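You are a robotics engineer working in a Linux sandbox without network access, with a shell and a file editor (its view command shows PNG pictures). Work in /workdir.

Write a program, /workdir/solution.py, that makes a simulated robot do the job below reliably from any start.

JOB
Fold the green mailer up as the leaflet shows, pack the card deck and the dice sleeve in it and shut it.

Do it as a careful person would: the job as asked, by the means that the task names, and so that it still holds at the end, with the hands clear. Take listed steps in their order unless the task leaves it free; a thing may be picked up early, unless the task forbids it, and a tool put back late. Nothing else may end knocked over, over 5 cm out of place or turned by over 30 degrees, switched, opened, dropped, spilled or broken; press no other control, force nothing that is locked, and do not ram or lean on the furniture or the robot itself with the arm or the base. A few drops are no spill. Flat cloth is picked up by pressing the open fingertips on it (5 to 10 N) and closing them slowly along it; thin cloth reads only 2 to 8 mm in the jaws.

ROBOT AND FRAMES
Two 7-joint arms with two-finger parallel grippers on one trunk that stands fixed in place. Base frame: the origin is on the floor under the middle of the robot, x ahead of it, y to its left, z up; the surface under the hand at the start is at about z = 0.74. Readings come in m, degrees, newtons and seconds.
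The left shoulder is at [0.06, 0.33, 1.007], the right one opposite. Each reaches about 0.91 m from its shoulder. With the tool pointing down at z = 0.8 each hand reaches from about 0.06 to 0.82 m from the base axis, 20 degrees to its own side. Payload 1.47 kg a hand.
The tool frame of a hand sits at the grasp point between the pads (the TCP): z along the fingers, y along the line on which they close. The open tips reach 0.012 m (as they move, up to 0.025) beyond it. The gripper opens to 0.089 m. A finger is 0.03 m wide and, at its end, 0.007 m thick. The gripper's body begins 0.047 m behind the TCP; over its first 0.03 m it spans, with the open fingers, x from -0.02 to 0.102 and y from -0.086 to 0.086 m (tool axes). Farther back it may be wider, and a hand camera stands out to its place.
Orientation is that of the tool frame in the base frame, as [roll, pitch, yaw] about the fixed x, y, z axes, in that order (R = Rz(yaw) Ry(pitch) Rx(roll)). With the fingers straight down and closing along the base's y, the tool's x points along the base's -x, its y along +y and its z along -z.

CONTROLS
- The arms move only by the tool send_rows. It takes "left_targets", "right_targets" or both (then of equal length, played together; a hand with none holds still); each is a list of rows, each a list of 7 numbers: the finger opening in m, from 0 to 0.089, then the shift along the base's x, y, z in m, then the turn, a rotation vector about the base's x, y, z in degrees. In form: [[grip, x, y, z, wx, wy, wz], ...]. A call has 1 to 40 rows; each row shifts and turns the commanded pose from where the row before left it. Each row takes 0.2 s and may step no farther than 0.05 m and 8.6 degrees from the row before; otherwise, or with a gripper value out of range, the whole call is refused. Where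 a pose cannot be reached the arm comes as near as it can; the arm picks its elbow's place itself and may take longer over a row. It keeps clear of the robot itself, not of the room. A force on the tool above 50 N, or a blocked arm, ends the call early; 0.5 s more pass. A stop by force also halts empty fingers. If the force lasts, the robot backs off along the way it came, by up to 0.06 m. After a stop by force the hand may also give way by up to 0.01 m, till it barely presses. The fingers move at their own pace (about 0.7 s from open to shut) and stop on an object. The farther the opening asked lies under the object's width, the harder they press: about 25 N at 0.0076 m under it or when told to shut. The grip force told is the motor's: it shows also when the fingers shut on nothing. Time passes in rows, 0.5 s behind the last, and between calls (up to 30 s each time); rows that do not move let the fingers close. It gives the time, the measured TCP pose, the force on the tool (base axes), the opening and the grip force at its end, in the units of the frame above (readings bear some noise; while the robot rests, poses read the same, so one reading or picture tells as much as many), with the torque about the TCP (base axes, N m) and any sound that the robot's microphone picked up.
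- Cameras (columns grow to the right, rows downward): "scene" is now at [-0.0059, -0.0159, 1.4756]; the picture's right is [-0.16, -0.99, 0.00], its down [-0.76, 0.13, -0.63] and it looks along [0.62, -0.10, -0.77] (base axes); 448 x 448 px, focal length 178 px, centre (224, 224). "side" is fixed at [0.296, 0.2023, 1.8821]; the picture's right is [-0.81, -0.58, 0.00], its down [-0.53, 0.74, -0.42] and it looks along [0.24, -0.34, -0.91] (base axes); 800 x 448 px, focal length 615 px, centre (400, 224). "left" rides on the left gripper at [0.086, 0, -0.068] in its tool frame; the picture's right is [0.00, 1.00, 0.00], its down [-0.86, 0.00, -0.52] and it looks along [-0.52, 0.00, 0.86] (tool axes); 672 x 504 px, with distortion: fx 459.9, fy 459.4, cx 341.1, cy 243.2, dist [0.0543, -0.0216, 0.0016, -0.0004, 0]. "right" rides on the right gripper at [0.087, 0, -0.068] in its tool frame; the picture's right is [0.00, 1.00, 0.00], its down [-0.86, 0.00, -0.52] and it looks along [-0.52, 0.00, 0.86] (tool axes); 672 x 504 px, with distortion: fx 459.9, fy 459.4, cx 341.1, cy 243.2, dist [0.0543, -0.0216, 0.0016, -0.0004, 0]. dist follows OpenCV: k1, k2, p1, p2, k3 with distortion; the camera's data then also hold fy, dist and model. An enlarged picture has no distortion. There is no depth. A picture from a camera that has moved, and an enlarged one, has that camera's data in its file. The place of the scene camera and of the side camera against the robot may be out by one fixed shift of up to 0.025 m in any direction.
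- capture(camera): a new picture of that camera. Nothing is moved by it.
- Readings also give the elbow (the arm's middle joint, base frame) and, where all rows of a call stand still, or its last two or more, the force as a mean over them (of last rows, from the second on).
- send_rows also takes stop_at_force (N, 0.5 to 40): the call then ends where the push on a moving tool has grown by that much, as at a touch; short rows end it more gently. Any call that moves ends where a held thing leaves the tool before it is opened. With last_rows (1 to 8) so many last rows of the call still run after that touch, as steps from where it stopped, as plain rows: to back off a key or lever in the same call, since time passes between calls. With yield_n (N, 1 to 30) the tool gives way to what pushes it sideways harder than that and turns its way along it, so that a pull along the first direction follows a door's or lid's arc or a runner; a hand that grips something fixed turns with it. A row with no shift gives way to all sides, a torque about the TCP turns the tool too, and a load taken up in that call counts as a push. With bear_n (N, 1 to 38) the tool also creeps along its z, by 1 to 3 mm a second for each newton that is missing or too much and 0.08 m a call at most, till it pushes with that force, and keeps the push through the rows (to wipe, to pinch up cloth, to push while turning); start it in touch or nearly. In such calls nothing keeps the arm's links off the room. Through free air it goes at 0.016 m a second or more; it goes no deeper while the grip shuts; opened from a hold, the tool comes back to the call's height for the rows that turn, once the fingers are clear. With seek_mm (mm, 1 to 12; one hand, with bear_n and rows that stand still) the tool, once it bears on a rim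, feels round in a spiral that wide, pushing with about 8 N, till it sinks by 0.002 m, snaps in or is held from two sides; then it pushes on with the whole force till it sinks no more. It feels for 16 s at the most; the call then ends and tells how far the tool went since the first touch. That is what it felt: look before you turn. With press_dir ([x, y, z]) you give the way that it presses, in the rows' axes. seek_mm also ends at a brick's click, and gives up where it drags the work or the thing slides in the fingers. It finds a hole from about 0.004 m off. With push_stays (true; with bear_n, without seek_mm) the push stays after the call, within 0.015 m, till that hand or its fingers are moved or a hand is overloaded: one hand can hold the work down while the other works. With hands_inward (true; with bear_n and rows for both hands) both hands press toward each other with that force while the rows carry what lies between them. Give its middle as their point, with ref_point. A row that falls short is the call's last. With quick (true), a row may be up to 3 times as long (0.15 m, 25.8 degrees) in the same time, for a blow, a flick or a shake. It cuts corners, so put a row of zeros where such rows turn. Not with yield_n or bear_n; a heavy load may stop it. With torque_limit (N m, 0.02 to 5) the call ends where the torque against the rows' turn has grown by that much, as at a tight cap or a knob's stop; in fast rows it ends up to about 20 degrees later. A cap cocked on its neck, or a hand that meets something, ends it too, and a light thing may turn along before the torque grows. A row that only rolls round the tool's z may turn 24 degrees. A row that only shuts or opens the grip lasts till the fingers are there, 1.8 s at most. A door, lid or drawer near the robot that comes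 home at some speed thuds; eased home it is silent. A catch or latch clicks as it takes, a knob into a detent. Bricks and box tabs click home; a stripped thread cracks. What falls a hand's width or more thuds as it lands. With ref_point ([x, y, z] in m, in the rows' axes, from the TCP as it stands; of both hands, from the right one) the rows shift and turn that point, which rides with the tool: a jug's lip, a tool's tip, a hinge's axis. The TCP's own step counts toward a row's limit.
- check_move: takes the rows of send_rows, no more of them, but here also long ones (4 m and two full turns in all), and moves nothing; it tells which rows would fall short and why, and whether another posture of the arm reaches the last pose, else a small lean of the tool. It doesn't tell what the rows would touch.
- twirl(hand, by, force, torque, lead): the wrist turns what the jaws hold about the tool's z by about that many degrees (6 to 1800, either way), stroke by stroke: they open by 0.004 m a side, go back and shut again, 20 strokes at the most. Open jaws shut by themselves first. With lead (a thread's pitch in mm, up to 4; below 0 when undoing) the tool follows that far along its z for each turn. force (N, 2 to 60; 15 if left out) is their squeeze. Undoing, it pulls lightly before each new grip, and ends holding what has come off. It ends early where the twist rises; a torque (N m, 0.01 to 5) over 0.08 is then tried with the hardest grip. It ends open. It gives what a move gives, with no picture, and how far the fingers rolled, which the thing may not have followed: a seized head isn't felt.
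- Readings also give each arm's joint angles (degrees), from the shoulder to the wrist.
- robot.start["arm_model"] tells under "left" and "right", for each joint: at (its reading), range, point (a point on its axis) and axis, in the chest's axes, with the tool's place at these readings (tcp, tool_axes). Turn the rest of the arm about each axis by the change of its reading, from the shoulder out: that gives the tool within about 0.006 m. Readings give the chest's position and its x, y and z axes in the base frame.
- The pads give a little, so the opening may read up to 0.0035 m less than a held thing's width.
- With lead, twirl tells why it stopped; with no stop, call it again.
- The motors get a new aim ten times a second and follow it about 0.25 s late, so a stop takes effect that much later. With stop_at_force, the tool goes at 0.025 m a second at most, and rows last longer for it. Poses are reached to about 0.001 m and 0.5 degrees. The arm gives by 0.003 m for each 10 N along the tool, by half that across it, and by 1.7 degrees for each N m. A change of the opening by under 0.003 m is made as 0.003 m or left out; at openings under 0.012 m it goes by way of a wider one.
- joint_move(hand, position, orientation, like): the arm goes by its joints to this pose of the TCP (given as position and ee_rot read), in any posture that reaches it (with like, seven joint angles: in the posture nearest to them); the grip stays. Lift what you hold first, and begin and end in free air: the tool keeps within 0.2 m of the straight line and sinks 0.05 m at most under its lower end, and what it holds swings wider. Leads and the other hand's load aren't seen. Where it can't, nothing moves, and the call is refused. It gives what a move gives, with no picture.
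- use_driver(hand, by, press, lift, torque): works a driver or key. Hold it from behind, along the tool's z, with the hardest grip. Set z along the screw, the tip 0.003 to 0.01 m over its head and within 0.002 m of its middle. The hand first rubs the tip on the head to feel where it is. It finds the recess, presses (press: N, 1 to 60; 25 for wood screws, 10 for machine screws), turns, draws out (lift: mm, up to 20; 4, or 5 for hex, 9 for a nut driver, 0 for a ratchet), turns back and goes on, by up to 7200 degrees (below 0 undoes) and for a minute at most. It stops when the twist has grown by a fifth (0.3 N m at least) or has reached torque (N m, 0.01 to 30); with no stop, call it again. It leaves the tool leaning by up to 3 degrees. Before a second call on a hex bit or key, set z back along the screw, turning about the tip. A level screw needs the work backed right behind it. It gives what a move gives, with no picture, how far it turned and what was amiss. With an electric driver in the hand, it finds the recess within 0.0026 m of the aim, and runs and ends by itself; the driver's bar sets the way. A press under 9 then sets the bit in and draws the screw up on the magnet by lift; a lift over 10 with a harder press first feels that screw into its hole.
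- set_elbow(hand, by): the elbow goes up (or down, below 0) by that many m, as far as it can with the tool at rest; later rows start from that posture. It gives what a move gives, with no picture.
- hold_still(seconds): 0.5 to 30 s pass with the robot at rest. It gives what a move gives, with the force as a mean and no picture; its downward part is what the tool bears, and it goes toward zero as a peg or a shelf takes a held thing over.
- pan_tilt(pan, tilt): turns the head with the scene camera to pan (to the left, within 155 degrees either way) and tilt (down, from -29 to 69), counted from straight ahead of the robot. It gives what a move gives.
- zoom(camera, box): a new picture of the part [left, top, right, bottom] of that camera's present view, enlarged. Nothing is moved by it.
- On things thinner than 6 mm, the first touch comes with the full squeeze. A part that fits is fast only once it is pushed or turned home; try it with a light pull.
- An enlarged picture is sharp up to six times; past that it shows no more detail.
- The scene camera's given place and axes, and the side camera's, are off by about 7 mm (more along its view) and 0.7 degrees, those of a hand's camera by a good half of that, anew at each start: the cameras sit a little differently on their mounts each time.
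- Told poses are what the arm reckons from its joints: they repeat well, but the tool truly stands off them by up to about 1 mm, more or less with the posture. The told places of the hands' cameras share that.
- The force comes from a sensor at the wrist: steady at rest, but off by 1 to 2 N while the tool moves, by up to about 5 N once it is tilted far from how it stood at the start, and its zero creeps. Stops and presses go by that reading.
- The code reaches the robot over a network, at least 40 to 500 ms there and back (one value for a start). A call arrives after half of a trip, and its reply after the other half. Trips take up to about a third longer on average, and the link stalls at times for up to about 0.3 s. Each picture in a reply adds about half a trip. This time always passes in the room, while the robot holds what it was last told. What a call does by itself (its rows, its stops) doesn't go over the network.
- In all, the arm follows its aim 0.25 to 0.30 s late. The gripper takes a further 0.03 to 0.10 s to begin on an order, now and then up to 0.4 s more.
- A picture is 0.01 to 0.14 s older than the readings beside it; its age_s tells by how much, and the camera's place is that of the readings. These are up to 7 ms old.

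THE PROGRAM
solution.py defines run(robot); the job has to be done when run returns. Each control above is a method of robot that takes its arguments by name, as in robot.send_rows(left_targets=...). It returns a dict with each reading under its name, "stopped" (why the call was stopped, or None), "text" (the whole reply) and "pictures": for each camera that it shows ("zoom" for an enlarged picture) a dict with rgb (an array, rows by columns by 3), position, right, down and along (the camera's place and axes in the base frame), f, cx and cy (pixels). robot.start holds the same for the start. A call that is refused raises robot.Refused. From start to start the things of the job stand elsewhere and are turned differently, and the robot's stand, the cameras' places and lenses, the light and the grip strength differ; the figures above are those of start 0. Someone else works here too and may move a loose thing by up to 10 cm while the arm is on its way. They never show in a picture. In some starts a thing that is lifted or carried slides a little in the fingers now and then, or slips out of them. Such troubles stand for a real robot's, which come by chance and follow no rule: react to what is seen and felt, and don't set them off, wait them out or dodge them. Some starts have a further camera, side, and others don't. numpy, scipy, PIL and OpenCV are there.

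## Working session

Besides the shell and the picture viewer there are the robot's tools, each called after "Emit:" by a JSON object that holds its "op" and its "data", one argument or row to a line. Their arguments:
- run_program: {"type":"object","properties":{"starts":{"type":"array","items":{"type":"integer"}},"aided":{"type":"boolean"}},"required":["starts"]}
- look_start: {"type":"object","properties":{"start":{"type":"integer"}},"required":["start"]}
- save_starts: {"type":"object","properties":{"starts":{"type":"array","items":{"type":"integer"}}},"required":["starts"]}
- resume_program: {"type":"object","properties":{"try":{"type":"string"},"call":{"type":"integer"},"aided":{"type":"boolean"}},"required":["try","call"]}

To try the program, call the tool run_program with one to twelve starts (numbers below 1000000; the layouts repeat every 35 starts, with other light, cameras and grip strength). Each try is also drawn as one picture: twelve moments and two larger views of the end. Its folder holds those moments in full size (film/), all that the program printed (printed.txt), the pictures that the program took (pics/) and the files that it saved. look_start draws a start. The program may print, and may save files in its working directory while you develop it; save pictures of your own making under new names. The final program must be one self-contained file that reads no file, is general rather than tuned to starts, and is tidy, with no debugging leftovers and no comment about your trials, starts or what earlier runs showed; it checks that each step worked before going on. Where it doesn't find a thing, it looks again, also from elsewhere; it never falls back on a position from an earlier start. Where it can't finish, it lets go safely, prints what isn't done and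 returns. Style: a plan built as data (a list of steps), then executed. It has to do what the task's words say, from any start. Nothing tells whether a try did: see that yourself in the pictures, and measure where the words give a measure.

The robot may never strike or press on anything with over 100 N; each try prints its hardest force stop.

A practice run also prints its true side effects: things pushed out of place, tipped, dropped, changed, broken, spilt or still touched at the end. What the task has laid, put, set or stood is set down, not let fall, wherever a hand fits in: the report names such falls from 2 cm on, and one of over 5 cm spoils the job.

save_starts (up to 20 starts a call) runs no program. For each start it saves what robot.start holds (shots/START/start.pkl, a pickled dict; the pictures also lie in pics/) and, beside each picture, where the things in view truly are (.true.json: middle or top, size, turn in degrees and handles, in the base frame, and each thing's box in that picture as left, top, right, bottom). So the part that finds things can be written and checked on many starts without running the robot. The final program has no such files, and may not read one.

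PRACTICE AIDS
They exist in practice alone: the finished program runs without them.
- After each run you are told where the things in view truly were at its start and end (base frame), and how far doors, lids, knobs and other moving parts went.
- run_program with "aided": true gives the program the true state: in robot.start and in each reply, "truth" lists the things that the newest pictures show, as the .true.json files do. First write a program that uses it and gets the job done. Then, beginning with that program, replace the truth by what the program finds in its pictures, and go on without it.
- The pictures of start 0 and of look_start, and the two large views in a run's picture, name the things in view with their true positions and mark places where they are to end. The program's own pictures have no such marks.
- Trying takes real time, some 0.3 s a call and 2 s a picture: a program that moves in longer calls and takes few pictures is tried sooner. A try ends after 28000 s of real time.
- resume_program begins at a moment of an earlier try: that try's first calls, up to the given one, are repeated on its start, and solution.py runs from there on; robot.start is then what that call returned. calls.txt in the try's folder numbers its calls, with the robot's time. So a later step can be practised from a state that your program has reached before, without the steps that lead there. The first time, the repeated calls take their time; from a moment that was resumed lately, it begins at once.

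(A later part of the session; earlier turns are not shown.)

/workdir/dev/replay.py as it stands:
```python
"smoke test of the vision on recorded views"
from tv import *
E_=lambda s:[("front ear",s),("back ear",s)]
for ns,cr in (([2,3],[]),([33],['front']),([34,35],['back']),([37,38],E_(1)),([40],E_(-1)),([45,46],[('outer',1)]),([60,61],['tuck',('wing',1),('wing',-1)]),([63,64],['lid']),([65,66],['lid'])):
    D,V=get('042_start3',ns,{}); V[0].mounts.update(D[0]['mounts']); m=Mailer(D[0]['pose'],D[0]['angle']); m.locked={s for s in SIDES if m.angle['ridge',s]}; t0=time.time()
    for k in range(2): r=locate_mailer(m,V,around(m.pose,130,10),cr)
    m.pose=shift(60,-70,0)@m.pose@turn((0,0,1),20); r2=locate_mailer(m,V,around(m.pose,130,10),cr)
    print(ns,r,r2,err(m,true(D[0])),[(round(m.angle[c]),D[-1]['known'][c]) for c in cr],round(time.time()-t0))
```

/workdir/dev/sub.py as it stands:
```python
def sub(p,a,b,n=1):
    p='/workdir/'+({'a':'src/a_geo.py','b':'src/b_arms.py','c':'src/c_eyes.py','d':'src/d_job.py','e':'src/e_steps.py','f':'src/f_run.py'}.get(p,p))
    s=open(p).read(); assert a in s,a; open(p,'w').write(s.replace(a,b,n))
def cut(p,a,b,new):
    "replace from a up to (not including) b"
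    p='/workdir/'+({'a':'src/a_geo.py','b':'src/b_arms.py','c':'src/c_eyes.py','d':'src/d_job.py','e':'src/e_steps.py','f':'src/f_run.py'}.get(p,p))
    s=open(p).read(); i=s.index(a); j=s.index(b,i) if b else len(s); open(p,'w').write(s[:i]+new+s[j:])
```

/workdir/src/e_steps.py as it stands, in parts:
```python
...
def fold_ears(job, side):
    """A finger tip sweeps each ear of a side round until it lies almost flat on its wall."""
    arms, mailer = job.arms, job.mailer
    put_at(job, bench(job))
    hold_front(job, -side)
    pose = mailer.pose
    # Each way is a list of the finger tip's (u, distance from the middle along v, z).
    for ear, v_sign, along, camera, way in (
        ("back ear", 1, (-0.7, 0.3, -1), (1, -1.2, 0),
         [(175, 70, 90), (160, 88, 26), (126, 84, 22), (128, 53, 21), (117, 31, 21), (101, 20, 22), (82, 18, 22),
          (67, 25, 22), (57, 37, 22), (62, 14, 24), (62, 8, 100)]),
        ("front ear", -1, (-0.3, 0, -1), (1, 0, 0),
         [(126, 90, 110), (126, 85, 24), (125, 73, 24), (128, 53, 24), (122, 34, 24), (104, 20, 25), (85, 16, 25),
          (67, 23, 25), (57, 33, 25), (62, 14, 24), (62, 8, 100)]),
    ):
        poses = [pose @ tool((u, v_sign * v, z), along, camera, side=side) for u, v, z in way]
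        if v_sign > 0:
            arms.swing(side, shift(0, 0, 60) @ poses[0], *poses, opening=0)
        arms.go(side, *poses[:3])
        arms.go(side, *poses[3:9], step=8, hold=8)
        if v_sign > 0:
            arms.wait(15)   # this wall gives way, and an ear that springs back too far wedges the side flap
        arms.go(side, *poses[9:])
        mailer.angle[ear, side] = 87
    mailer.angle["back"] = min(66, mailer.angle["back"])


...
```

```bash
cd /workdir && cat src/a_geo.py src/b_arms.py
```

```text
"""Fold the green mailer, pack the card deck and the dice sleeve in it and shut it.

The card springs back by about half, so each crease is bent well past its goal. The hand cameras
follow the work by laying a hinged model of the blank on its outline. The steps are listed in plan().

Lengths are in mm and angles in degrees; poses are 4x4 matrices in the base frame.
The mailer's own frame lies in the middle of its floor: u to the right, v towards the lid, z up.
A crease's angle is 0 when it lies flat and 90 in the finished box.
A side (LEFT or RIGHT) names a hand as well as that half of the mailer.
"""
import math
import re

import cv2
import numpy as np
from scipy.optimize import least_squares
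from scipy.spatial.transform import Rotation

LEFT, RIGHT = -1, 1
SIDES = (LEFT, RIGHT)
NAME = {LEFT: "left", RIGHT: "right"}
TABLE = 740.0   # height of the table's top
CARD = 1.5      # thickness of the card
CREASING = 45   # seconds for which a wall is held bent over, so that it springs back to upright
DOWN, OUTWARD, INWARD, FORWARD = (0, 0, -1), (1, 0, 0), (-1, 0, 0), (0, -1, 0)   # for the mailer's right half


class Trouble(Exception):
    """A step did not go as planned."""


def require(condition, otherwise):
    if not condition:
        raise Trouble(otherwise)


# ---------------------------------------------------------------- geometry

def sind(a):
    return math.sin(math.radians(a))


def cosd(a):
    return math.cos(math.radians(a))


def lerp(a, b, t):
    return a + (b - a) * t


def wrap(angle, period=360, lowest=None):
    lowest = -period / 2 if lowest is None else lowest
    return (angle - lowest) % period + lowest


def unit(v):
    v = np.asarray(v, float)
    return v / np.linalg.norm(v, axis=-1, keepdims=True)


def pose_of(rotation, place):
    pose = np.eye(4)
    pose[:3, :3], pose[:3, 3] = rotation, place
    return pose


def shift(*by):
    return pose_of(np.eye(3), by)


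def turn(axis, angle, through=(0, 0, 0)):
    rotation = cv2.Rodrigues(unit(axis) * math.radians(angle))[0]
    return pose_of(rotation, through - rotation @ through)


def apply(pose, points):
    return np.asarray(points, float) @ pose[:3, :3].T + pose[:3, 3]


def difference(a, b):
    """The shift and the rotation vector that lead from pose a to pose b."""
    return b[:3, 3] - a[:3, 3], Rotation.from_matrix(b[:3, :3] @ a[:3, :3].T).as_rotvec(degrees=True)


def apart(a, b):
    """Distance and angle between two poses."""
    return tuple(np.linalg.norm(part) for part in difference(a, b))


def between(a, b, t):
    offset, twist = difference(a, b)
    return pose_of(Rotation.from_rotvec(twist * t, degrees=True).as_matrix() @ a[:3, :3], a[:3, 3] + offset * t)


def on_table(x, y, yaw, height=CARD / 2):
    return shift(x, y, TABLE + height) @ turn((0, 0, 1), yaw)


def yaw_of(pose):
    return math.degrees(math.atan2(pose[1, 0], pose[0, 0]))


def facing(side, azimuth):
    """A level direction, given by its azimuth for the left hand."""
    return np.array([cosd(azimuth), -side * sind(azimuth), 0])


def finger_reach(opening):
    """How far the finger tips stand beyond the TCP; they swing on links."""
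    return math.sqrt(55 ** 2 - (opening / 2 - 9) ** 2) - 30.6


def tool(at, along, camera, opening=0, across=0, back=0, side=RIGHT):
    """The tool pose with the finger tips at `at`, pointing `along`, the hand camera towards `camera`.

    `across` and `back` pick another point of the jaws to lie there. The arguments are meant
    for the right side; with side=LEFT the pose is mirrored in the plane of the first axis.
    """
    flip = np.array([side, 1, 1])
    z = unit(flip * along)
    x = unit(flip * camera - z * (flip * camera @ z))
    axes = np.column_stack([x, np.cross(z, x), z])
    return pose_of(axes, flip * at - axes @ (0, side * across, finger_reach(opening) - back))


# ---------------------------------------------------------------- the things

def blank_panels():
    """name -> (parent, point on the crease, direction away from it, outline in the flat blank)."""
    def whole(half):
        return half + [(-u, v) for u, v in half[::-1]]

    panels = {
        "floor": (None, None, None, whole([(91, -53.8), (91, 53.8)])),
        "front": ("floor", (0, -53.8), (0, -1), whole([(88.7, -53.8), (88.7, -115.5), (11, -115.5), (6, -106.5)])),
        "back": ("floor", (0, 53.8), (0, 1), whole([(88.7, 53.8), (88.7, 115.6)])),
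        "lid": ("back", (0, 115.6), (0, 1), whole([(82.7, 115.6), (82.7, 220.3)])),
        "tuck": ("lid", (0, 220.3), (0, 1), whole([(78.5, 220.3), (78.5, 257), (75.5, 267), (67.5, 275), (57, 278)])),
    }
    ear = [(88.7, 56), (135, 56), (138.3, 60), (138.3, 98.5), (113, 112.7), (88.7, 114.2)]
    wing = [(82.7, 118.5), (94, 120.6), (108, 128.5), (122, 142), (136.6, 163), (136.6, 197), (82.7, 216.5)]
    for s in SIDES:
        for name, parent, outline in (
            ("front ear", "front", [(u, -v) for u, v in ear]),
            ("back ear", "back", ear),
            ("outer", "floor", [(91, -54.4), (153.6, -54.4), (153.6, 54.4), (91, 54.4)]),
            ("ridge", ("outer", s), [(153.6, -51.3), (158.1, -51.3), (158.1, 51.3), (153.6, 51.3)]),
            ("inner", ("ridge", s), [(158.1, -51.1), (218.6, -48.4), (218.6, 48.4), (158.1, 51.1)]),
            ("wing", "lid", wing),
        ):
            panels[name, s] = (parent, (s * outline[0][0], 0), (s, 0), [(s * u, v) for u, v in outline])
    return panels


PANELS = blank_panels()


def rim_points(corners, spacing):
    """Points along a flat outline, the same a step further along it, and a step outside it."""
    ends = np.roll(corners, -1, 0)
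    sense = np.sign(np.cross(corners, ends)[:, 2].sum())
    points = []
    for a, b in zip(corners, ends):
        count, ahead = int(np.linalg.norm(b - a) / spacing), unit(b - a)
        for k in range(count):
            here = lerp(a, b, (k + 0.5) / count)
            points.append((here, here + ahead, here + sense * np.cross(ahead, (0, 0, 1))))
    return np.array(points).reshape(-1, 3, 3).transpose(1, 0, 2)


class Mailer:
    """Where the mailer is and how far each of its creases is folded."""
    name, thickness = "mailer", CARD
    faces = {name: np.array([(u, v, 0.0) for u, v in panel[3]]) for name, panel in PANELS.items()}
    rims = {name: rim_points(corners, 6) for name, corners in faces.items()}
    edge = (("green",), ("wood",), ("greenness",))   # colours inside and outside the outline, and what falls across it

    def __init__(self, pose=None, angles=()):
        self.pose, self.locked = pose, set()
        self.angle = {**dict.fromkeys(PANELS, 0.0), **dict(angles)}

    def curled(self, side):
        """Whether a side flap has been rolled and has sprung back."""
        return side not in self.locked and self.angle["inner", side] > 45

    def clues(self):
        """What tells the thing from afar: points in its own frame, the colours due there, and the most they count."""
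        flat = Mailer(np.eye(4), self.angle)
        inner = [apply(flat.frame(name), lerp(corners.mean(0), corners, 0.8)) for name, corners in self.faces.items()]
        return [(np.vstack(inner), {"green": 1, "wood": -1}, 1)]

    def frame(self, panel):
        """The pose that takes a panel's points from the flat blank to where they are."""
        parent, crease, away, _ = PANELS[panel]
        if parent is None:
            return self.pose
        return self.frame(parent) @ turn((away[1], -away[0], 0), self.angle[panel], (*crease, 0))


class Item:
    """A block to be packed, seen by its top; the jaws close across its width, which lies along its own y."""
    thickness = 0

    def __init__(self, name, colour, border, length, width, height):
        self.name, self.colour, self.width, self.height = name, colour, width, height
        self.pose, self.angle, self.seen, self.way_back = on_table(0, 0, 0, 0), {}, False, []
        top = np.array([(1, 1, 1), (-1, 1, 1), (-1, -1, 1), (1, -1, 1)]) * (length / 2, width / 2, height)
        self.faces, self.rims = {"top": top}, {"top": rim_points(top, 4)}
        self.edge = ((border,), ("wood", "green", "purple", "pale"), ("blueness",))

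    def clues(self):
        """As for the mailer: its colours on its top, and table or card all round it."""
        top = self.faces["top"]
        inner = np.vstack([lerp(top.mean(0), top, share) for share in (0, 0.3, 0.55, 0.75, 0.9)])
        beside = np.vstack([lerp(top, np.roll(top, -1, 0), share) + gap * unit(top - np.roll(top, 1, 0))
                            for share in (0.2, 0.5, 0.8) for gap in (5, 12)])
        return [(inner, {"wood": -0.5, "green": -0.5, "purple": -1.5, "red": -1.5, "pale": 0.7, self.colour: 1.5}, 2),
                (inner, {self.colour: 4}, 1),
                (beside, {"wood": 1, "green": 1}, 1)]

    def frame(self, _):
        return self.pose


# ---------------------------------------------------------------- the arms

class Kinematics:
    """One arm's joints, to pick postures from which a motion can be followed."""

    def __init__(self, start, side):
        model = start["arm_model"][NAME[side]]
        chest = pose_of(np.array(start["chest axes"]).T, 1000 * np.array(start["chest position"]))
        self.at, self.limits = np.radians(model["at"]), np.radians(model["range"])
        self.points = apply(chest, 1000 * np.array(model["point"]))
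        self.axes = unit(np.array(model["axis"]) @ chest[:3, :3].T)
        tool_axes = Rotation.from_matrix(np.array(model["tool_axes"]).T).as_matrix()
        self.tool = chest @ pose_of(tool_axes, 1000 * np.array(model["tcp"]))
        self.twists = np.zeros((7, 4, 4))
        self.twists[:, :3, :3] = np.cross(np.eye(3), self.axes[:, None])
        self.twists[:, :3, 3] = np.cross(self.points, self.axes)

    def forward(self, q):
        """For each row of joint angles: the tool pose, the joints' points and their axes."""
        d = (q - self.at)[..., None, None]
        links = np.eye(4) + np.sin(d) * self.twists + (1 - np.cos(d)) * (self.twists @ self.twists)
        for k in range(1, 7):
            links[:, k] = links[:, k - 1] @ links[:, k]
        rotations = links[..., :3, :3]
        points = (rotations @ self.points[..., None])[..., 0] + links[..., :3, 3]
        return links[:, 6] @ self.tool, points, (rotations @ self.axes[..., None])[..., 0]

    def solve(self, goal, q, rounds, free=(1,) * 7):
        """Least-change steps towards a pose; gives the joints and the degrees they have to spare."""
        for _ in range(rounds):
            poses, points, axes = self.forward(q)
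            twist = Rotation.from_matrix(goal[:3, :3] @ poses[:, :3, :3].transpose(0, 2, 1)).as_rotvec()
            miss = np.hstack([goal[:3, 3] - poses[:, :3, 3], 300 * twist])
            jac = np.dstack([np.cross(axes, poses[:, None, :3, 3] - points), 300 * axes]) * np.array(free)[:, None]
            step = (jac @ np.linalg.solve(jac.transpose(0, 2, 1) @ jac + 100 * np.eye(6), miss[..., None]))[..., 0]
            q = q + step * np.minimum(1, 0.4 / (np.abs(step).max(1, keepdims=True) + 1e-9))
        if rounds > 10:
            q = wrap(q, 2 * np.pi)
        forearm = lerp(points[:, 3, None], points[:, 4, None], np.linspace(0, 1, 4)[:, None])
        spare = np.minimum.reduce([
            np.degrees(np.minimum(q - self.limits[:, 0], self.limits[:, 1] - q)).min(1),
            np.degrees(q[:, 3]) - 25,
            np.degrees(q[:, 5]) + 5,
            (np.hypot(forearm[..., 0], forearm[..., 1]).min(1) - 110) / 2,
            (forearm[..., 2].min(1) - TABLE - 80) / 2])
        return q, spare - 10 * np.maximum(np.linalg.norm(miss, axis=1) - 2, 0)

    def posture(self, poses):
        """The joints at the first pose from which the others follow best, and the degrees to spare."""
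        wrist = apply(poses[0], (0, 0, -250)) - self.points[0]
        bearing = math.atan2(wrist[1], wrist[0]) * np.sign(self.axes[0, 2])
        q = np.array([(bearing - 0.8 * swing, pitch * (0.1 + 0.2 * abs(swing)), swing, 1.8, 0, 1.2, 0)
                      for pitch in (1, -2) for swing in np.radians(np.arange(-75, 76, 15))])
        q, _ = self.solve(poses[0], q, 25, free=(1, 1, 0, 1, 1, 1, 1))
        first, spare = self.solve(poses[0], q, 20)
        q = first
        for a, b in zip(poses, poses[1:]):
            distance, angle = apart(a, b)
            count = 1 + int(distance / 50 + angle / 10)
            for k in range(1, count + 1):
                q, now = self.solve(between(a, b, k / count), q, 4)
                spare = np.minimum(spare, now)
        best = np.argmax(np.minimum(spare, 30) - 3 * abs(first[:, 2]))
        return np.degrees(first[best]), spare[best]


class Arms:
    """Moves the hands to absolute poses and keeps their latest readings."""
    HIGH = 1070

    def __init__(self, robot):
        self.robot, self.reply, self.clicks = robot, robot.start, 0
        self.kinematics = {s: Kinematics(robot.start, s) for s in SIDES}
        self.aim = {s: self.pose(s) for s in SIDES}
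        self.grip = {s: min(89, self.opening(s)) for s in SIDES}

    def reading(self, side, name):
        return np.array(self.reply[f"{NAME[side]}_{name}"])

    def pose(self, side):
        rotation = Rotation.from_euler("xyz", self.reading(side, "ee_rot"), degrees=True)
        return pose_of(rotation.as_matrix(), 1000 * self.reading(side, "position"))

    def opening(self, side):
        return 1000 * float(self.reading(side, "opening"))

    def push(self, side):
        """The upward force on the tool."""
        return self.reading(side, "force")[2]

    def divided(self, frames, step):
        """The frames with as many between them as keep each step short."""
        last, parts = dict(self.aim), []
        for frame in frames:
            gaps = np.array([apart(last[s], pose) for s, (pose, _) in frame.items()])
            count = max(1, math.ceil(np.max(gaps / (step, 7)) - 1e-6))
            parts += [{s: (between(last[s], pose, k / count), opening) for s, (pose, opening) in frame.items()}
                      for k in range(1, count + 1)]
            last.update({s: pose for s, (pose, _) in frame.items()})
        return parts

    def play(self, frames, step=30, hold=0, touch=None):
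        """Runs through frames, each {side: (pose, opening or None)}; with touch, ends at that force."""
        frames = frames + frames[-1:] * hold
        options = {"stop_at_force": touch} if touch else {}
        while frames:
            frames = self.divided(frames, step)
            rows, done = {s: [] for s in frames[0]}, 40
            for frame in frames[:done]:
                for s, (pose, opening) in frame.items():
                    offset, twist = difference(self.aim[s], pose)
                    self.aim[s], self.grip[s] = pose, self.grip[s] if opening is None else opening
                    rows[s].append(np.r_[self.grip[s] / 1000, offset / 1000, twist].round(7).tolist())
            self.reply = self.robot.send_rows(**{f"{NAME[s]}_targets": rows[s] for s in rows}, **options)
            self.clicks += self.reply["text"].count("click")
            stopped = self.reply["stopped"]
            if stopped or any("reach" in key for key in self.reply):
                missed = max(apart(self.aim[s], self.pose(s))[0] for s in rows)
                self.aim.update({s: self.pose(s) for s in rows})
                # Lifting off a panel also counts as losing a held thing; a true loss shows in the jaws' width.
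                emptied = re.search(r"row (\d+).*left the tool", stopped or "")
                if emptied:
                    done = min(int(emptied[1]), len(frames) - 1)
                elif stopped and touch:
                    return
                else:
                    require(not stopped and missed < 15, stopped or "a pose is out of reach")
            frames = frames[done:]

    def go(self, side, *poses, opening=None, **how):
        self.play([{side: (pose, opening)} for pose in poses], **how)

    def trace(self, side, *marks, **how):
        """Goes through marks, each a pose with its opening."""
        self.play([{side: mark} for mark in marks], **how)

    def jaws(self, side, opening):
        """Sets the jaws and tells how wide they then are."""
        self.go(side, self.aim[side], opening=opening, hold=2)
        return self.opening(side)

    def wait(self, seconds):
        for _ in range(seconds // 15):
            self.reply = self.robot.hold_still(seconds=15)

    def back_off(self, side, distance):
        self.go(side, self.aim[side] @ shift(0, 0, -distance))

    def relieve(self, side, keep=0):
        """Takes the strain off an arm that presses down, all but `keep` newtons."""
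        place = self.pose(side)[:3, 3] - (0, 0, 0.6 * keep)
        self.go(side, pose_of(self.aim[side][:3, :3], place), step=3, hold=1)

    def aloft(self, side, pose):
        """The pose lifted clear of everything on the table, and drawn in if that is too far out."""
        pose = shift(0, 0, max(0, self.HIGH - pose[2, 3])) @ pose
        out = (apply(pose, (0, 0, -200)) - self.kinematics[side].points[0]) * (1, 1, 0)
        return shift(*-unit(out) * max(0, np.linalg.norm(out) - 590)) @ pose

    def rise(self, side):
        if self.aim[side][2, 3] < self.HIGH - 20:
            self.go(side, self.aloft(side, self.aim[side]), step=45)

    def swing(self, side, goal, *then, opening=None):
        """Goes to goal by way of the free air, where it sets its jaws and takes a posture fit for the poses after."""
        self.rise(side)
        if opening is not None and opening != self.grip[side]:
            self.jaws(side, opening)
        above = self.aloft(side, goal)
        joints, _ = self.kinematics[side].posture([above, goal, *then])
        self.reply = self.robot.joint_move(
            hand=NAME[side], position=(above[:3, 3] / 1000).tolist(), like=joints.tolist(),
            orientation=Rotation.from_matrix(above[:3, :3]).as_euler("xyz", degrees=True).tolist())
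        self.aim[side] = self.pose(side) if self.reply["stopped"] else above
        require(not self.reply["stopped"], self.reply["stopped"])
        if goal[2, 3] < above[2, 3]:
            self.go(side, goal, step=45)
```

```bash
cd /workdir && cat src/c_eyes.py src/d_job.py src/f_run.py; cat dev/mk.sh dev/last.sh
```

```text
# ---------------------------------------------------------------- the eyes

class View:
    """A picture without distortion, its camera, and what colour each of its pixels has."""

    def __init__(self, camera, picture, mounts):
        self.camera, self.mounts = camera, mounts
        self.told = pose_of(np.column_stack([picture[axis] for axis in ("right", "down", "along")]),
                            1000 * np.array(picture["position"]))
        self.lens = np.array([(picture["f"], 0, picture["cx"] - 0.5),
                              (0, picture.get("fy", picture["f"]), picture["cy"] - 0.5), (0, 0, 1)])
        rgb = picture["rgb"].astype(np.float32)
        if picture.get("dist") is not None:
            rgb = cv2.undistort(rgb, self.lens, np.array(picture["dist"], float))
        rgb = cv2.GaussianBlur(rgb, (0, 0), 0.7)
        r, g, b = np.log(rgb + 4).transpose(2, 0, 1)
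        warm, yellow = r - g, g - b
        table = (abs(warm - 0.28) < 0.14) & (abs(yellow - 0.45) < 0.14)
        if table.mean() > 0.03:   # the wood's known hue tells the colour cast
            warm, yellow = warm - np.median(warm[table]) + 0.26, yellow - np.median(yellow[table]) + 0.42
        masks = {"green": (warm < -0.12) & (yellow > 0.08),
                 "wood": (warm > 0.1) & (warm < 0.6) & (yellow > 0.26),
                 "purple": (yellow < -0.04) & (abs(warm) < 0.3) & (b > 3),
                 "red": (warm > 0.32) & (yellow < 0.26) & (warm > yellow + 0.15) & (r > 3.5)}
        masks["pale"] = ~np.any(list(masks.values()), 0) & (g > np.median(g) - 0.2)
        self.maps = {name: mask.astype(np.float32) for name, mask in masks.items()}
        self.maps.update(greenness=rgb[..., 1] - rgb[..., 0], blueness=rgb[..., 2].copy(), shade=g.copy(), warmth=warm)

    def pose(self):
        """Where the camera truly stood, as far as its mount is known."""
        return self.told @ self.mounts.get(self.camera, np.eye(4))

    def project(self, points):
        """The pixels at which points of the base frame show."""
        pose = self.pose()
        rays = (points - pose[:3, 3]) @ (pose[:3, :3] @ self.lens.T)
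        return rays[..., :2] / np.maximum(rays[..., 2:], 1)

    def sample(self, name, pixels):
        """The values of a map, or of a named one, at a table of pixels; 0 outside the picture."""
        image = self.maps[name] if isinstance(name, str) else name
        return cv2.remap(image, pixels.astype(np.float32), None, cv2.INTER_LINEAR)

    def profiles(self, name, pixels, normals, reach):
        """A map's values across edges, a row for each, in steps of half a pixel."""
        return self.sample(name, pixels[:, None] + normals[:, None] * np.arange(-reach, reach + 0.1, 0.5)[:, None])


def rims(thing, view, faces=None):
    """Points on the edges of a thing's faces: their pixels and outward directions in the view."""
    pixels, normals = [], []
    for face in faces or thing.faces:
        frame = thing.frame(face)
        lift = np.sign((view.pose()[:3, 3] - frame[:3, 3]) @ frame[:3, 2]) * thing.thickness / 2
        here, ahead, outside = view.project(apply(frame, thing.rims[face] + (0, 0, lift)))
        across = unit((ahead - here) @ [(0, 1), (-1, 0)] + 1e-9)
        pixels.append(here)
        normals.append(across * np.sign(np.sum(across * (outside - here), 1, keepdims=True)))
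    return np.vstack(pixels), np.vstack(normals)


def match_outline(thing, view, reach):
    """Looks for a thing's outline up to `reach` pixels from where it should be.

    Gives the rim points that were found, their normals, their places along these, and
    how many points could have been found.
    """
    pixels, normals = rims(thing, view)
    cover = np.zeros_like(view.maps["wood"])
    for face, corners in thing.faces.items():
        cv2.fillPoly(cover, [np.int32(view.project(apply(thing.frame(face), corners)).round())], 1.0)
    inward = view.profiles(np.ones_like(cover), pixels, normals, 4).min(1) > 0.9
    free = inward & (view.profiles(cover, pixels, normals, 4)[:, -3:].max(1) < 0.1)
    inside, outside, signal = (sum(view.profiles(name, pixels, normals, reach + 3) for name in names)
                               for names in thing.edge)
    fall = signal[:, 5:-7] - signal[:, 7:-5]
    fall = fall * (inside[:, :-12] > 0.5) * (outside[:, 12:] > 0.5)
    nearest = fall * np.exp(-np.linspace(-1, 1, fall.shape[1]) ** 2 / 2)
    peak, rows = nearest.argmax(1), np.arange(len(fall))
    found = free & (fall[rows, peak] > 3) & (peak > 0) & (peak < fall.shape[1] - 1)
    near = np.clip(peak[:, None] + np.arange(-3, 4), 0, fall.shape[1] - 1)
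    weight = np.maximum(fall[rows[:, None], near] - fall[rows, peak, None] / 2, 1e-6)
    offset = (weight * near).sum(1) / weight.sum(1) / 2 - reach
    clear = free & (np.maximum(inside, outside)[:, [0, -1]].min(1) > 0.5)
    return found, normals[found], (np.sum(pixels * normals, 1) + offset)[found], np.sum(clear | found)


def agreement(thing, view):
    """The share of a thing's outline that shows where it should."""
    found, _, _, clear = match_outline(thing, view, 4)
    return (found.sum() + 1) / (clear + 1)


def fit(thing, views, creases=(), learn=False):
    """Lays a thing's model on its outline in the views, by moving it over the table and bending
    the given creases, and tells how well it then fits. Mounts that are not known yet give way too."""
    pose, angles, mounts = thing.pose, dict(thing.angle), views[0].mounts
    cameras = sorted({view.camera for view in views} - set(mounts))
    spread = np.array([30, 30, 15] + [4] * len(creases) + [4, 4, 4, 0.4, 0.4, 0.4] * len(cameras))

    def misfit(scaled):
        values = scaled * spread
        thing.pose = pose @ shift(*values[:2], 0) @ turn((0, 0, 1), values[2])
        thing.angle.update({crease: angles[crease] + bend for crease, bend in zip(creases, values[3:])})
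        for camera, mount in zip(cameras, values[3 + len(creases):].reshape(-1, 6)):
            mounts[camera] = pose_of(Rotation.from_rotvec(mount[3:], degrees=True).as_matrix(), mount[:3])
        return np.concatenate([np.sum(rims(thing, view)[0][found] * normals, 1) - places
                               for view, (found, normals, places, _) in zip(views, matches)] + [scaled])

    scaled = np.zeros(len(spread))
    for reach in (20, 12, 7, 4, 4):
        matches = [match_outline(thing, view, reach) for view in views]
        scaled = least_squares(misfit, scaled, loss="cauchy", f_scale=reach / 5, max_nfev=6).x
        misses = misfit(scaled)[:-len(scaled)]
    for camera in () if learn else cameras:
        del mounts[camera]
    return np.sum(abs(misses) < 2.5) / max(sum(match[3] for match in matches), 25)


def search(thing, views, xs, ys, yaws):
    """The likeliest of the given places for a thing by the colours in the views, each with its score."""
    height = thing.pose[2, 3] - TABLE
    places = np.array([(x, y, 0) for x in xs for y in ys])[:, None]
    scores = np.zeros((len(yaws), len(places)))
    for view in views:
        for points, colours, most in thing.clues():
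            suits = cv2.blur(sum(weight * view.maps[name] for name, weight in colours.items()), (3, 3))
            for row, yaw in zip(scores, yaws):
                pixels = view.project(places + apply(on_table(0, 0, yaw, height), points))
                row += np.minimum(view.sample(suits, pixels).mean(1), most)
    best = scores.max(1)
    peaks = np.flatnonzero((best >= np.roll(best, 1)) & (best >= np.roll(best, -1)))
    return [(on_table(*places[scores[k].argmax(), 0, :2], yaws[k], height), best[k] / len(views))
            for k in sorted(peaks, key=lambda k: -best[k])[:6]]


def gauge(mailer, views, crease):
    """Sets a crease to the angle at which the edges of its panels show best in the views."""
    panels = [panel for panel in PANELS if crease in (panel, PANELS[panel][0])]
    most = {"front": 94, "back": 94, "lid": 60, ("outer", LEFT): 90, ("outer", RIGHT): 90}.get(crease, 126)
    choices = [{crease: angle} for angle in range(-12, most + 1, 2)]
    if crease[0] == "outer" and crease[1] not in mailer.locked:
        panels.append(("inner", crease[1]))
        choices = [{crease: angle, panels[-1]: curl} for angle in range(0, 90, 5) for curl in range(0, 130, 10)]

    def contrast(angles):
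        mailer.angle.update(angles)
        total = 0
        for view in views:
            pixels, normals = rims(mailer, view, panels)
            steps = [np.ptp(view.profiles(name, pixels, normals, 1.5), axis=1) for name in ("shade", "warmth")]
            total += np.minimum(sum(steps), 0.6).mean() - view.profiles("wood", pixels, normals, 4)[:, 0].mean()
        return total

    mailer.angle.update(max(choices, key=contrast))


def gauge_lid(mailer, views):
    """Sets a lid that is nearly shut to the angle at which two views show its print in the same place."""
    grid = np.array([[(u, v, -CARD / 2) for u in range(-75, 76, 2)] for v in range(122, 214, 2)])

    def likeness(angle):
        points = apply(Mailer(mailer.pose, {**mailer.angle, "lid": angle}).frame("lid"), grid)
        return np.corrcoef([view.sample("shade", view.project(points)).ravel() for view in views])[0, 1]

    angle = max(range(50, 98), key=likeness)
    if likeness(angle) > 0.7:
        mailer.angle["lid"] = angle
    else:
        gauge(mailer, views, "lid")


def locate_mailer(mailer, views, area, creases=()):
    """Finds the mailer where it is thought to be, or else within the area; gauges the given creases."""
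    pose, angles = mailer.pose, mailer.angle

    def fits_from(guess):
        mailer.pose, mailer.angle = guess, dict(angles)
        if creases:
            fit(mailer, views)
        for crease in creases:
            if crease == "lid" and len(views) > 1:
                gauge_lid(mailer, views)
            else:
                gauge(mailer, views, crease)
        walls = ("front", "back") if len(views) > 1 else ("back",)
        loose = [crease for crease in walls if mailer.angle[crease] > 20]
        if "back" in loose and mailer.angle["lid"] < 50:
            loose.append("lid")
        loose += [(panel, s) for s in SIDES if mailer.curled(s) for panel in ("outer", "inner")]
        for _ in range(3):
            before, quality = mailer.pose, fit(mailer, views, loose)
            if max(apart(before, mailer.pose)) < 3:
                break
        if quality > 0.68:
            return True
        mailer.pose, mailer.angle = pose, angles
        return False

    yaws = yaw_of(pose) + (np.arange(-80, 81, 5) if angles["back"] > 20 else np.arange(-180, 180, 6))
    return fits_from(pose) or any(fits_from(guess) for guess, _ in search(mailer, views, *area, yaws))


def locate_item(item, views, area, close=True):
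    """Finds an item within the area by its colours and, from close by, exactly by its outline."""
    before = item.pose
    for item.pose, score in search(item, views, *area, np.arange(0, 180, 6))[:3]:
        if (fit(item, views) if close else 0.5) > max(0.4, 2.45 - score):
            return True
    item.pose = before
    return False


def around(pose, radius, step):
    """An area to search: the x and the y of its places."""
    return [centre + np.arange(-radius, radius + 1, step) for centre in pose[:2, 3]]


def table_edge(views):
    """How far ahead the table's front edge lies; None if it does not show."""
    xs = np.arange(180, 520.0)
    grid = np.array([[(x, y, TABLE) for x in xs] for y in range(-500, 500, 5)])
    votes = np.zeros(len(xs))
    for view in views:
        pixels = view.project(grid)
        wood = view.sample("wood", pixels)
        floor = view.sample(1 - view.maps["wood"] - view.maps["green"], pixels)
        beyond, before = (cv2.blur(part, (24, 1), anchor=(anchor, 0)) for part, anchor in ((wood, 0), (floor, 23)))
        votes += np.sum((beyond * before) ** 4, 0)
    return xs[votes.argmax()] if votes.max() > 8 else None


class Eyes:
    """Takes views, corrected by what is known of how the cameras sit on their mounts."""

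    def __init__(self, robot):
        self.robot, self.mounts = robot, {}

    def view(self, camera):
        return View(camera, self.robot.capture(camera=camera)["pictures"][camera], self.mounts)

# ---------------------------------------------------------------- the job

HOME = on_table(510, 0, -90)   # where both hands reach the mailer well for packing and shutting


class Job:
    """The robot, what it knows of the things, and what its hands hold."""

    def __init__(self, robot):
        self.arms, self.eyes = Arms(robot), Eyes(robot)
        self.mailer = Mailer(HOME)
        self.deck = Item("card deck", "purple", "purple", 91, 59, 19)
        self.dice = Item("dice sleeve", "red", "pale", 104, 26, 22)
        self.edge = None                      # x of the table's front edge
        self.holds = {}                       # side -> the panel or the item in that hand
        self.sight, self.sighted = [], None   # the latest views, and the last move before them

    def pinch(self, side, what, least=1.0, most=4.0, opening=0):
        """Shuts the jaws gently and tells by their width whether they hold what they should."""
        for stage in (most + 12, most + 4):
            if stage < self.arms.grip[side] - 3:
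                self.arms.jaws(side, stage)
        width = self.arms.jaws(side, opening)
        require(least < width < most, f"the {NAME[side]} hand shut to {width:.1f} mm and missed its hold")
        self.holds[side] = what

    def let_go(self, *sides):
        """Opens and withdraws the given hands, or all that hold the card."""
        for side in sides or list(self.holds):
            self.arms.jaws(side, 28)
            del self.holds[side]
            self.arms.back_off(side, 70)

    def glide(self, angles=None, pose=None, **how):
        """Folds and moves the mailer by the hands that hold it, each riding on its panel."""
        mailer, arms, angles = self.mailer, self.arms, angles or {}
        seats = {s: np.linalg.inv(mailer.frame(panel)) @ arms.aim[s] for s, panel in self.holds.items()}
        start, before = mailer.pose, dict(mailer.angle)
        distance, twist = apart(start, start if pose is None else pose)
        count = math.ceil(max(1, distance / 12, twist / 3, *(abs(a - before[p]) / 6 for p, a in angles.items())))
        frames = []
        for t in np.arange(1, count + 1) / count:
            mailer.pose = start if pose is None else between(start, pose, t)
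            mailer.angle.update({panel: lerp(before[panel], angle, t) for panel, angle in angles.items()})
            frames.append({s: (mailer.frame(panel) @ seats[s], None) for s, panel in self.holds.items()})
        arms.play(frames, **how)
        require(all(arms.opening(s) > 1 for s in self.holds), "the card slipped out of the fingers")

    def lookout(self, side, away=160):
        """The pose from which a hand's camera sees the whole mailer from its side."""
        x, y = self.mailer.pose[:2, 3]
        return self.arms.aloft(side, tool((x, y - side * away, TABLE), DOWN, (0, -side, 0)))

    def stand_by(self, side):
        """Parks a hand high up on its own side."""
        goal = self.lookout(side, 330)
        if apart(self.arms.aim[side], goal)[1] < 1:
            self.arms.go(side, goal, step=45)
        else:
            self.arms.swing(side, goal)

    def free_hands(self):
        """The hands that hold nothing, the lower one first."""
        return sorted((s for s in SIDES if s not in self.holds), key=lambda s: self.arms.aim[s][2, 3])

    def view_from(self, side, pose):
        """A view from about that pose, with the fingers opened out of the picture."""
        if max(apart(self.arms.aim[side], pose)) > 25:
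            self.arms.swing(side, pose)
        if self.arms.grip[side] < 80:
            self.arms.jaws(side, 89)
        return self.eyes.view(NAME[side])

    def vantages(self):
        """Views of the table from one place after another, each with the area that it is searched in."""
        table = (self.edge + np.arange(0, 420, 8), np.arange(-600, 601, 7))
        for side in self.free_hands():
            self.stand_by(side)
        yield [self.eyes.view("scene")], table
        for side in self.free_hands():
            for y, outward in ((330, 1), (200, -1)):
                pose = tool((self.edge + 200, -side * y, TABLE), DOWN, (0, -side * outward, 0))
                yield [self.view_from(side, self.arms.aloft(side, pose))], table
            self.stand_by(side)

    def look(self, *creases):
        """Finds the mailer with the cameras of the free hands, and gauges the given creases."""
        mailer, vantages = self.mailer, self.vantages()
        if self.sighted is self.arms.reply and not creases:
            return self.sight
        for _ in range(4):
            expected = mailer.pose
            self.sight = [self.view_from(side, self.lookout(side)) for side in self.free_hands()]
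            if locate_mailer(mailer, self.sight, around(expected, 130, 10), creases):
                if apart(expected, mailer.pose)[0] < 50:
                    self.sighted = self.arms.reply
                    return self.sight
            elif not any(locate_mailer(mailer, views, area, creases) for views, area in vantages):
                break
        raise Trouble("the mailer is not to be found")

    def confirm(self, side):
        """Makes sure with a hand's camera that the mailer is still where it was seen."""
        require(agreement(self.mailer, self.eyes.view(NAME[side])) > 0.6, "the mailer has moved")

    def stand_clear(self):
        """Puts down or lets go what the hands hold, and takes them up and away."""
        arms = self.arms
        for side in sorted(SIDES, key=lambda s: s in self.holds):
            held = self.holds.pop(side, None)
            if isinstance(held, Item) and arms.opening(side) > held.width - 8:
                arms.go(side, shift(0, 0, 20) @ arms.aim[side], *held.way_back)
                arms.go(side, shift(0, 0, -42) @ arms.aim[side], step=5, touch=7)
            if arms.aim[side][2, 3] < arms.HIGH - 20:
                arms.relieve(side)
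                if held or arms.opening(side) > arms.grip[side] + 1:
                    arms.jaws(side, min(89, arms.opening(side) + 20))
                arms.back_off(side, 70)
        for side in self.free_hands():
            self.stand_by(side)
        self.sighted = None


def survey(job):
    """Finds the table's edge and the blank: roughly with the head's camera, then with the hands'."""
    job.eyes.robot.pan_tilt(pan=0, tilt=55)
    for side in sorted(SIDES, key=lambda s: -s * job.arms.aim[s][1, 3]):
        job.stand_by(side)
    scene = [job.eyes.view("scene")]
    job.edge = table_edge(scene) or table_edge([job.eyes.view(NAME[side]) for side in SIDES])
    require(job.edge, "the table's edge is not to be found")
    locate_mailer(job.mailer, scene, (job.edge + np.arange(50, 400, 15), np.arange(-400, 401, 15)))
    job.edge = table_edge(job.look()) or job.edge


def calibrate(job):
    """Learns how the hand cameras sit on their mounts, from views all round the flat blank."""
    job.look()
    views, (x, y) = [], job.mailer.pose[:2, 3]
    for side in SIDES:
        job.stand_by(-side)
        for ahead, aside, azimuth in ((150, 60, 25), (20, 170, 90), (-60, 40, -140)):
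            pose = tool((x + ahead, y - side * aside, TABLE), DOWN, facing(side, azimuth))
            views.append(job.view_from(side, job.arms.aloft(side, pose)))
    fit(job.mailer, views, learn=True)
    if min(agreement(job.mailer, view) for view in views) < 0.6:
        job.eyes.mounts.clear()
        raise Trouble("the views of the blank do not agree")
    job.edge = table_edge(views) or job.edge


# ---------------------------------------------------------------- the plan

def plan(job):
    """The steps in their order: (what it does, action, its arguments, the angles that creases must then have)."""
    def ears(side):
        return {("front ear", side): (70, 112), ("back ear", side): (70, 112)}

    return [
        ("find the blank", survey, (), {}),
        ("put the card deck aside", clear_away, (job.deck,), {}),
        ("put the dice sleeve aside", clear_away, (job.dice,), {}),
        ("slide the blank to the table's edge", drag_to_edge, (), {}),
        ("calibrate the hand cameras", calibrate, (), {}),
        ("fold up the front wall", fold_front, (), {"front": (82, 100)}),
        ("fold up the back wall", fold_back, (), {"back": (60, 105)}),
        ("fold in the right ears", fold_ears, (RIGHT,), ears(RIGHT)),
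        ("fold in the left ears", fold_ears, (LEFT,), ears(LEFT)),
        ("roll in the right side wall", roll_side, (RIGHT,), {("outer", RIGHT): (84, 96)}),
        ("roll in the left side wall", roll_side, (LEFT,), {("outer", LEFT): (84, 96)}),
        ("pack the card deck", pack, (job.deck,), {}),
        ("pack the dice sleeve", pack, (job.dice,), {}),
        ("fold the wings and the tuck", fold_flaps, (), FLAPS),
        ("keep the dice sleeve clear of the wings", settle, (job.dice, reach_under_tuck), {}),
        ("shut the lid", shut_lid, (), {"lid": (66, 96)}),
        ("press the lid home", press_lid, (), {"lid": (88, 96)}),
    ]


def carry_out(job, action, arguments, angles, again):
    """Does one step and checks it; a step that is done again starts from a new look."""
    if again:
        job.stand_clear()
        if action is not survey:
            job.look(*angles)
    action(job, *arguments)
    job.let_go()
    if angles:
        job.look(*angles)
    for crease, (least, most) in angles.items():
        require(least <= job.mailer.angle[crease] <= most, f"a crease stands at {job.mailer.angle[crease]:.0f} degrees")


def run(robot):
    job = Job(robot)
    steps, failures = plan(job), 0
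    mishaps = (Trouble, robot.Refused, ValueError, cv2.error)
    while steps and failures < 4:
        name, *step = steps[0]
        try:
            carry_out(job, *step, again=failures > 0)
            steps, failures = steps[1:], 0
        except mishaps as trouble:
            print(f"Could not {name}: {trouble}")
            failures += 1
    try:
        job.stand_clear()
    except mishaps as trouble:
        print(f"Could not take the hands clear: {trouble}")
    print("Not done: " + "; ".join(step[0] for step in steps) if steps else "The mailer is folded, packed and shut.")
#!/bin/bash
# mk.sh = clean program; mk.sh d [extra files] = with the debug shim
cd /workdir; cat src/?_*.py > solution.py
if [ "$1" = d ]; then shift; cat dev/s17.py dev/dbg.py "$@" >> solution.py; fi
#!/bin/bash
# last.sh [run glob, default last] [keep regex] [tail]: log with call numbers
python3 - "$@" <<'PY'
import sys,glob,re
a=sys.argv[1:]+['','','200'][len(sys.argv)-1:]
for d in (sorted(glob.glob('/workdir/runs/'+a[0]+'*')) if a[0] else sorted(glob.glob('/workdir/runs/*'))[-1:]):
    C=[(int(l.split()[0]),float(l.split()[1])) for l in open(d+'/calls.txt') if l[0].isdigit() and 'capture' not in l and 'zoom' not in l]
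    out=[]
    for l in open(d+'/log.txt'):
        m=re.search(r' t=([\d.]+)',l)
        if m and C: l=l.replace(m[0],' #%d'%min(C,key=lambda c:abs(c[1]-float(m[1])))[0],1)
        if re.search(a[1],l): out.append(re.sub(' +',' ',l).replace('[ ','[').rstrip()[:220])
    print('==',d[14:]); print('\n'.join(out[-int(a[2]):])); p=open(d+'/printed.txt').read()[-300:].strip()
    if p: print(p)
PY
```

```bash
cd /workdir && cat > /tmp/e1.py <<'EOF'
from sub import *
sub('e',"(67, 25, 22), (57, 37, 22), (62, 14, 24)","(67, 24, 22), (57, 35, 22), (62, 14, 24)")
sub('e','min(66, mailer.angle["back"])','min(64, mailer.angle["back"])')
EOF
dev/py /tmp/e1.py; dev/mk.sh; dev/py dev/replay.py; dev/mk.sh d; python3 dev/dry.py 330 500,0,-90 520,300,20 520,-300,20; cat dev/dbg.py | head -80; free -g; nproc; df -h /workdir | tail -1
```

```text
[2, 3] True True [-1.17 -0.69  0.37] [] 8
[33] True True [-0.37  1.76 -0.03] [(80, 79.6)] 2
[34, 35] True True [ 0.45  0.45 -0.11] [(77, 75.8)] 6
[37, 38] True True [0.61 0.81 0.22] [(94, 91.3), (84, 83.8)] 5
[40] True True [0.53 0.02 0.55] [(90, 90.1), (88, 84.2)] 3
[45, 46] True True [0.8  0.59 0.05] [(90, 89.6)] 7
[60, 61] True True [0.6  0.39 0.35] [(82, 83.2), (102, 103.6), (98, 98.9)] 5
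[63, 64] True True [-0.04  0.47 -0.05] [(90, 91.1)] 5
[65, 66] True True [ 0.59  0.13 -0.05] [(83, 83.8)] 4

# ======== debug shim ========
import sys as _s, builtins as _b, pickle as _p
_log=open('log.txt','w'); _J=[]; _D=[]; _N=[0]
def print(*a): _b.print(*a,file=_log,flush=True)
_TR={'front wall':'front','back wall':'back','lid':'lid','tuck flap':'tuck'}
for _x in SIDES: _TR.update({NAME[_x]+' '+k:(v,_x) for k,v in{'front ear':'front ear','back ear':'back ear','outer wall':'outer','wall top':'ridge','inner wall':'inner','lid wing':'wing'}.items()})
def _k(p): return p[:2] if isinstance(p,str) else (p[0][0]+('e' if 'ear' in p[0] else '')+'LR'[p[1]>0])
def _where():
    f=_s._getframe(2); o=[]
    while f and f.f_code.co_name not in('run','attempt','carry_out'):
        n=f.f_code.co_name
        if n not in('go','trace','play','sweep','jaws','_play','back_off'): o.append(f'{n}:{f.f_lineno}')
        f=f.f_back
    return '<'.join(x if i==len(o)-1 or i==0 and len(o)>2 else x.split(':')[0] for i,x in enumerate(o))
_T={}; _A={}; _IN={}
def _take(r):
    for t in r.get('truth',[]):
        o=_T.get(t['name'])
        if o and t['name'] in('card deck','dice sleeve') and not any(getattr(v,'name',0)==t['name'] for v in _J[0].holds.values()) and np.linalg.norm(np.subtract(o['centre'],t['centre']))>.008:
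            it=_J[0].deck if t['name'][0]=='c' else _J[0].dice
            if np.linalg.norm(it.pose[:2,3]/1000-t['centre'][:2])>.012 and abs(t['centre'][1])>.1 or t.get('tilt',0)>20: print('  MOVED',t['name'],o['centre'],t['centre'],t['yaw'],t.get('tilt'))
        _T[t['name']]=t
        if 'now' in t: _A[_TR[t['name'][13:]]]=t['now']
def _truth(r):
    o=''
    for t in r.get('truth',[]):
        if t['name']=='green mailer' and _J[0].mailer.pose is not None:
            P=_J[0].mailer.pose; d=np.array(t['centre'])*1000-P[:3,3]; o+=f" dbox={d[0]:.0f},{d[1]:.0f},{d[2]:.0f},{wrap(t['yaw']-yaw_of(P)):.0f}"
    tb=_T.get('green mailer')
    for t in r.get('truth',[]):
        if tb and t['name'] in('card deck','dice sleeve') and not any(getattr(v,'name',0)==t['name'] for v in _J[0].holds.values()):
            q=np.r_[apply(np.linalg.inv(on_table(*np.array(tb['centre'][:2])*1000,tb['yaw'])),np.array(t['centre'])*1000),wrap(t['yaw']-tb['yaw'],180),t.get('tilt',0)]
            if np.hypot(*q[:2])<80 and np.abs(q-_IN.get(t['name'],0)).max()>2.5: _IN[t['name']]=q; o+=f" IN{t['name'][:4]}="+','.join(f'{x:.0f}' for x in q)
    for s,it in _J[0].holds.items():
        if isinstance(it,Item):
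            for t in r.get('truth',[]):
                if t['name']==it.name: o+=' held='+','.join(f'{x:.0f}' for x in apply(np.linalg.inv(_J[0].arms.pose(s)),np.array(t['centre'])*1000))+f" tilt={t.get('tilt')}"
    return o+' '+' '.join(f"{_k(_TR[t['name'][13:]])}={t['now']:.0f}" for t in r.get('truth',[]) if 'now' in t and min(abs(t['now']),abs(t['now']-90))>2.5)
_play0=Arms.play
def _play(self,frames,**k):
    try: _play0(self,frames,**k)
    finally:
        r=self.reply; _take(r); o=f"{_where()} t={r['time_s']:.1f}"
        for s in frames[0]:
            if self.aim[s][2,3]>1000: continue
            _q=self.reading(s,'joint angles'); _l=np.degrees(self.kinematics[s].limits); _m=np.minimum(_q-_l[:,0],_l[:,1]-_q)
            if (_m.min()<8 or _q[5]<0) and not hasattr(type(self.robot),'fake'): o+=f' !!J{_m.argmin()+1}:'+','.join(f'{x:.0f}' for x in _q)
            e=(self.pose(s)-frames[-1][s][0])[:3,3]; o+=f" |{NAME[s][0]} e={','.join(f'{x:.0f}' for x in e)} F={','.join(f'{x:.0f}' for x in self.reading(s,'force'))} g={self.opening(s):.1f}"
        odd=[str(v)[:160] for k_,v in r.items() if 'reach' in k_ or k_=='stopped' and v]+[l[:60] for l in r['text'].splitlines() if 'heard' in l]
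        if '|' in o or odd: print(o.replace('-0,','0,').replace('-0 ','0 ')+_truth(r),*(['!!']+odd if odd else []))
Arms.play=_play
_post0=Kinematics.posture
def _post(self,poses):
    q,m=_post0(self,poses)
    if m<8 and len(poses)>1: print('  !! margin',round(m),np.round(q).astype(int).tolist(),_where())
    return q,m
Kinematics.posture=_post
_init0=Job.__init__
def _init(self,robot):
    _J.append(self)
    if 'arm_model' not in robot.start: robot.start.update(_S17)
    _init0(self,robot)
Job.__init__=_init
_view0=Eyes.view
def _view(self,camera,*a):
    r=self.robot.capture(camera=camera); _take(r); j=_J[0]
    _D.append(dict(where=_where(),cam=camera,t=j.arms.reply['time_s'],truth=r.get('truth'),known=dict(_A),mounts=dict(self.mounts),things={k:v for k,v in _T.items() if 'now' not in v},pose=j.mailer.pose,angle=dict(j.mailer.angle),holds={s:str(v) for s,v in j.holds.items()},
        pic={k:v for k,v in r['pictures'][camera].items() if k!='rgb'},jpg=cv2.imencode('.png',r['pictures'][camera]['rgb'])[1]))
    if not hasattr(type(self.robot),'fake'): _p.dump(_D[-1],open(f'view{len(_D):03d}.pkl','wb'))
    return View(camera,r['pictures'][camera],self.mounts)
Eyes.view=_view
def _terr(th,name,per=360):
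    t=_T.get(name)
    if not t: return np.round([*th.pose[:2,3],yaw_of(th.pose)]).tolist()
    return 'err='+','.join(f'{x:.1f}' for x in (*(th.pose[:2,3]-np.array(t['centre'][:2])*1000),wrap(yaw_of(th.pose)-t['yaw']-90*(name=='card deck'),per)))
_Q=[0]; _fit0=fit
def fit(*a,**k): _Q[0]=_fit0(*a,**k); return _Q[0]
_look0=Job.look
def _look(self,*c):
               total        used        free      shared  buff/cache   available
Mem:               3           0           3           0           0           3
Swap:              0           0           0
2
/dev/vda        252G  5.5G   76G   7% /
```

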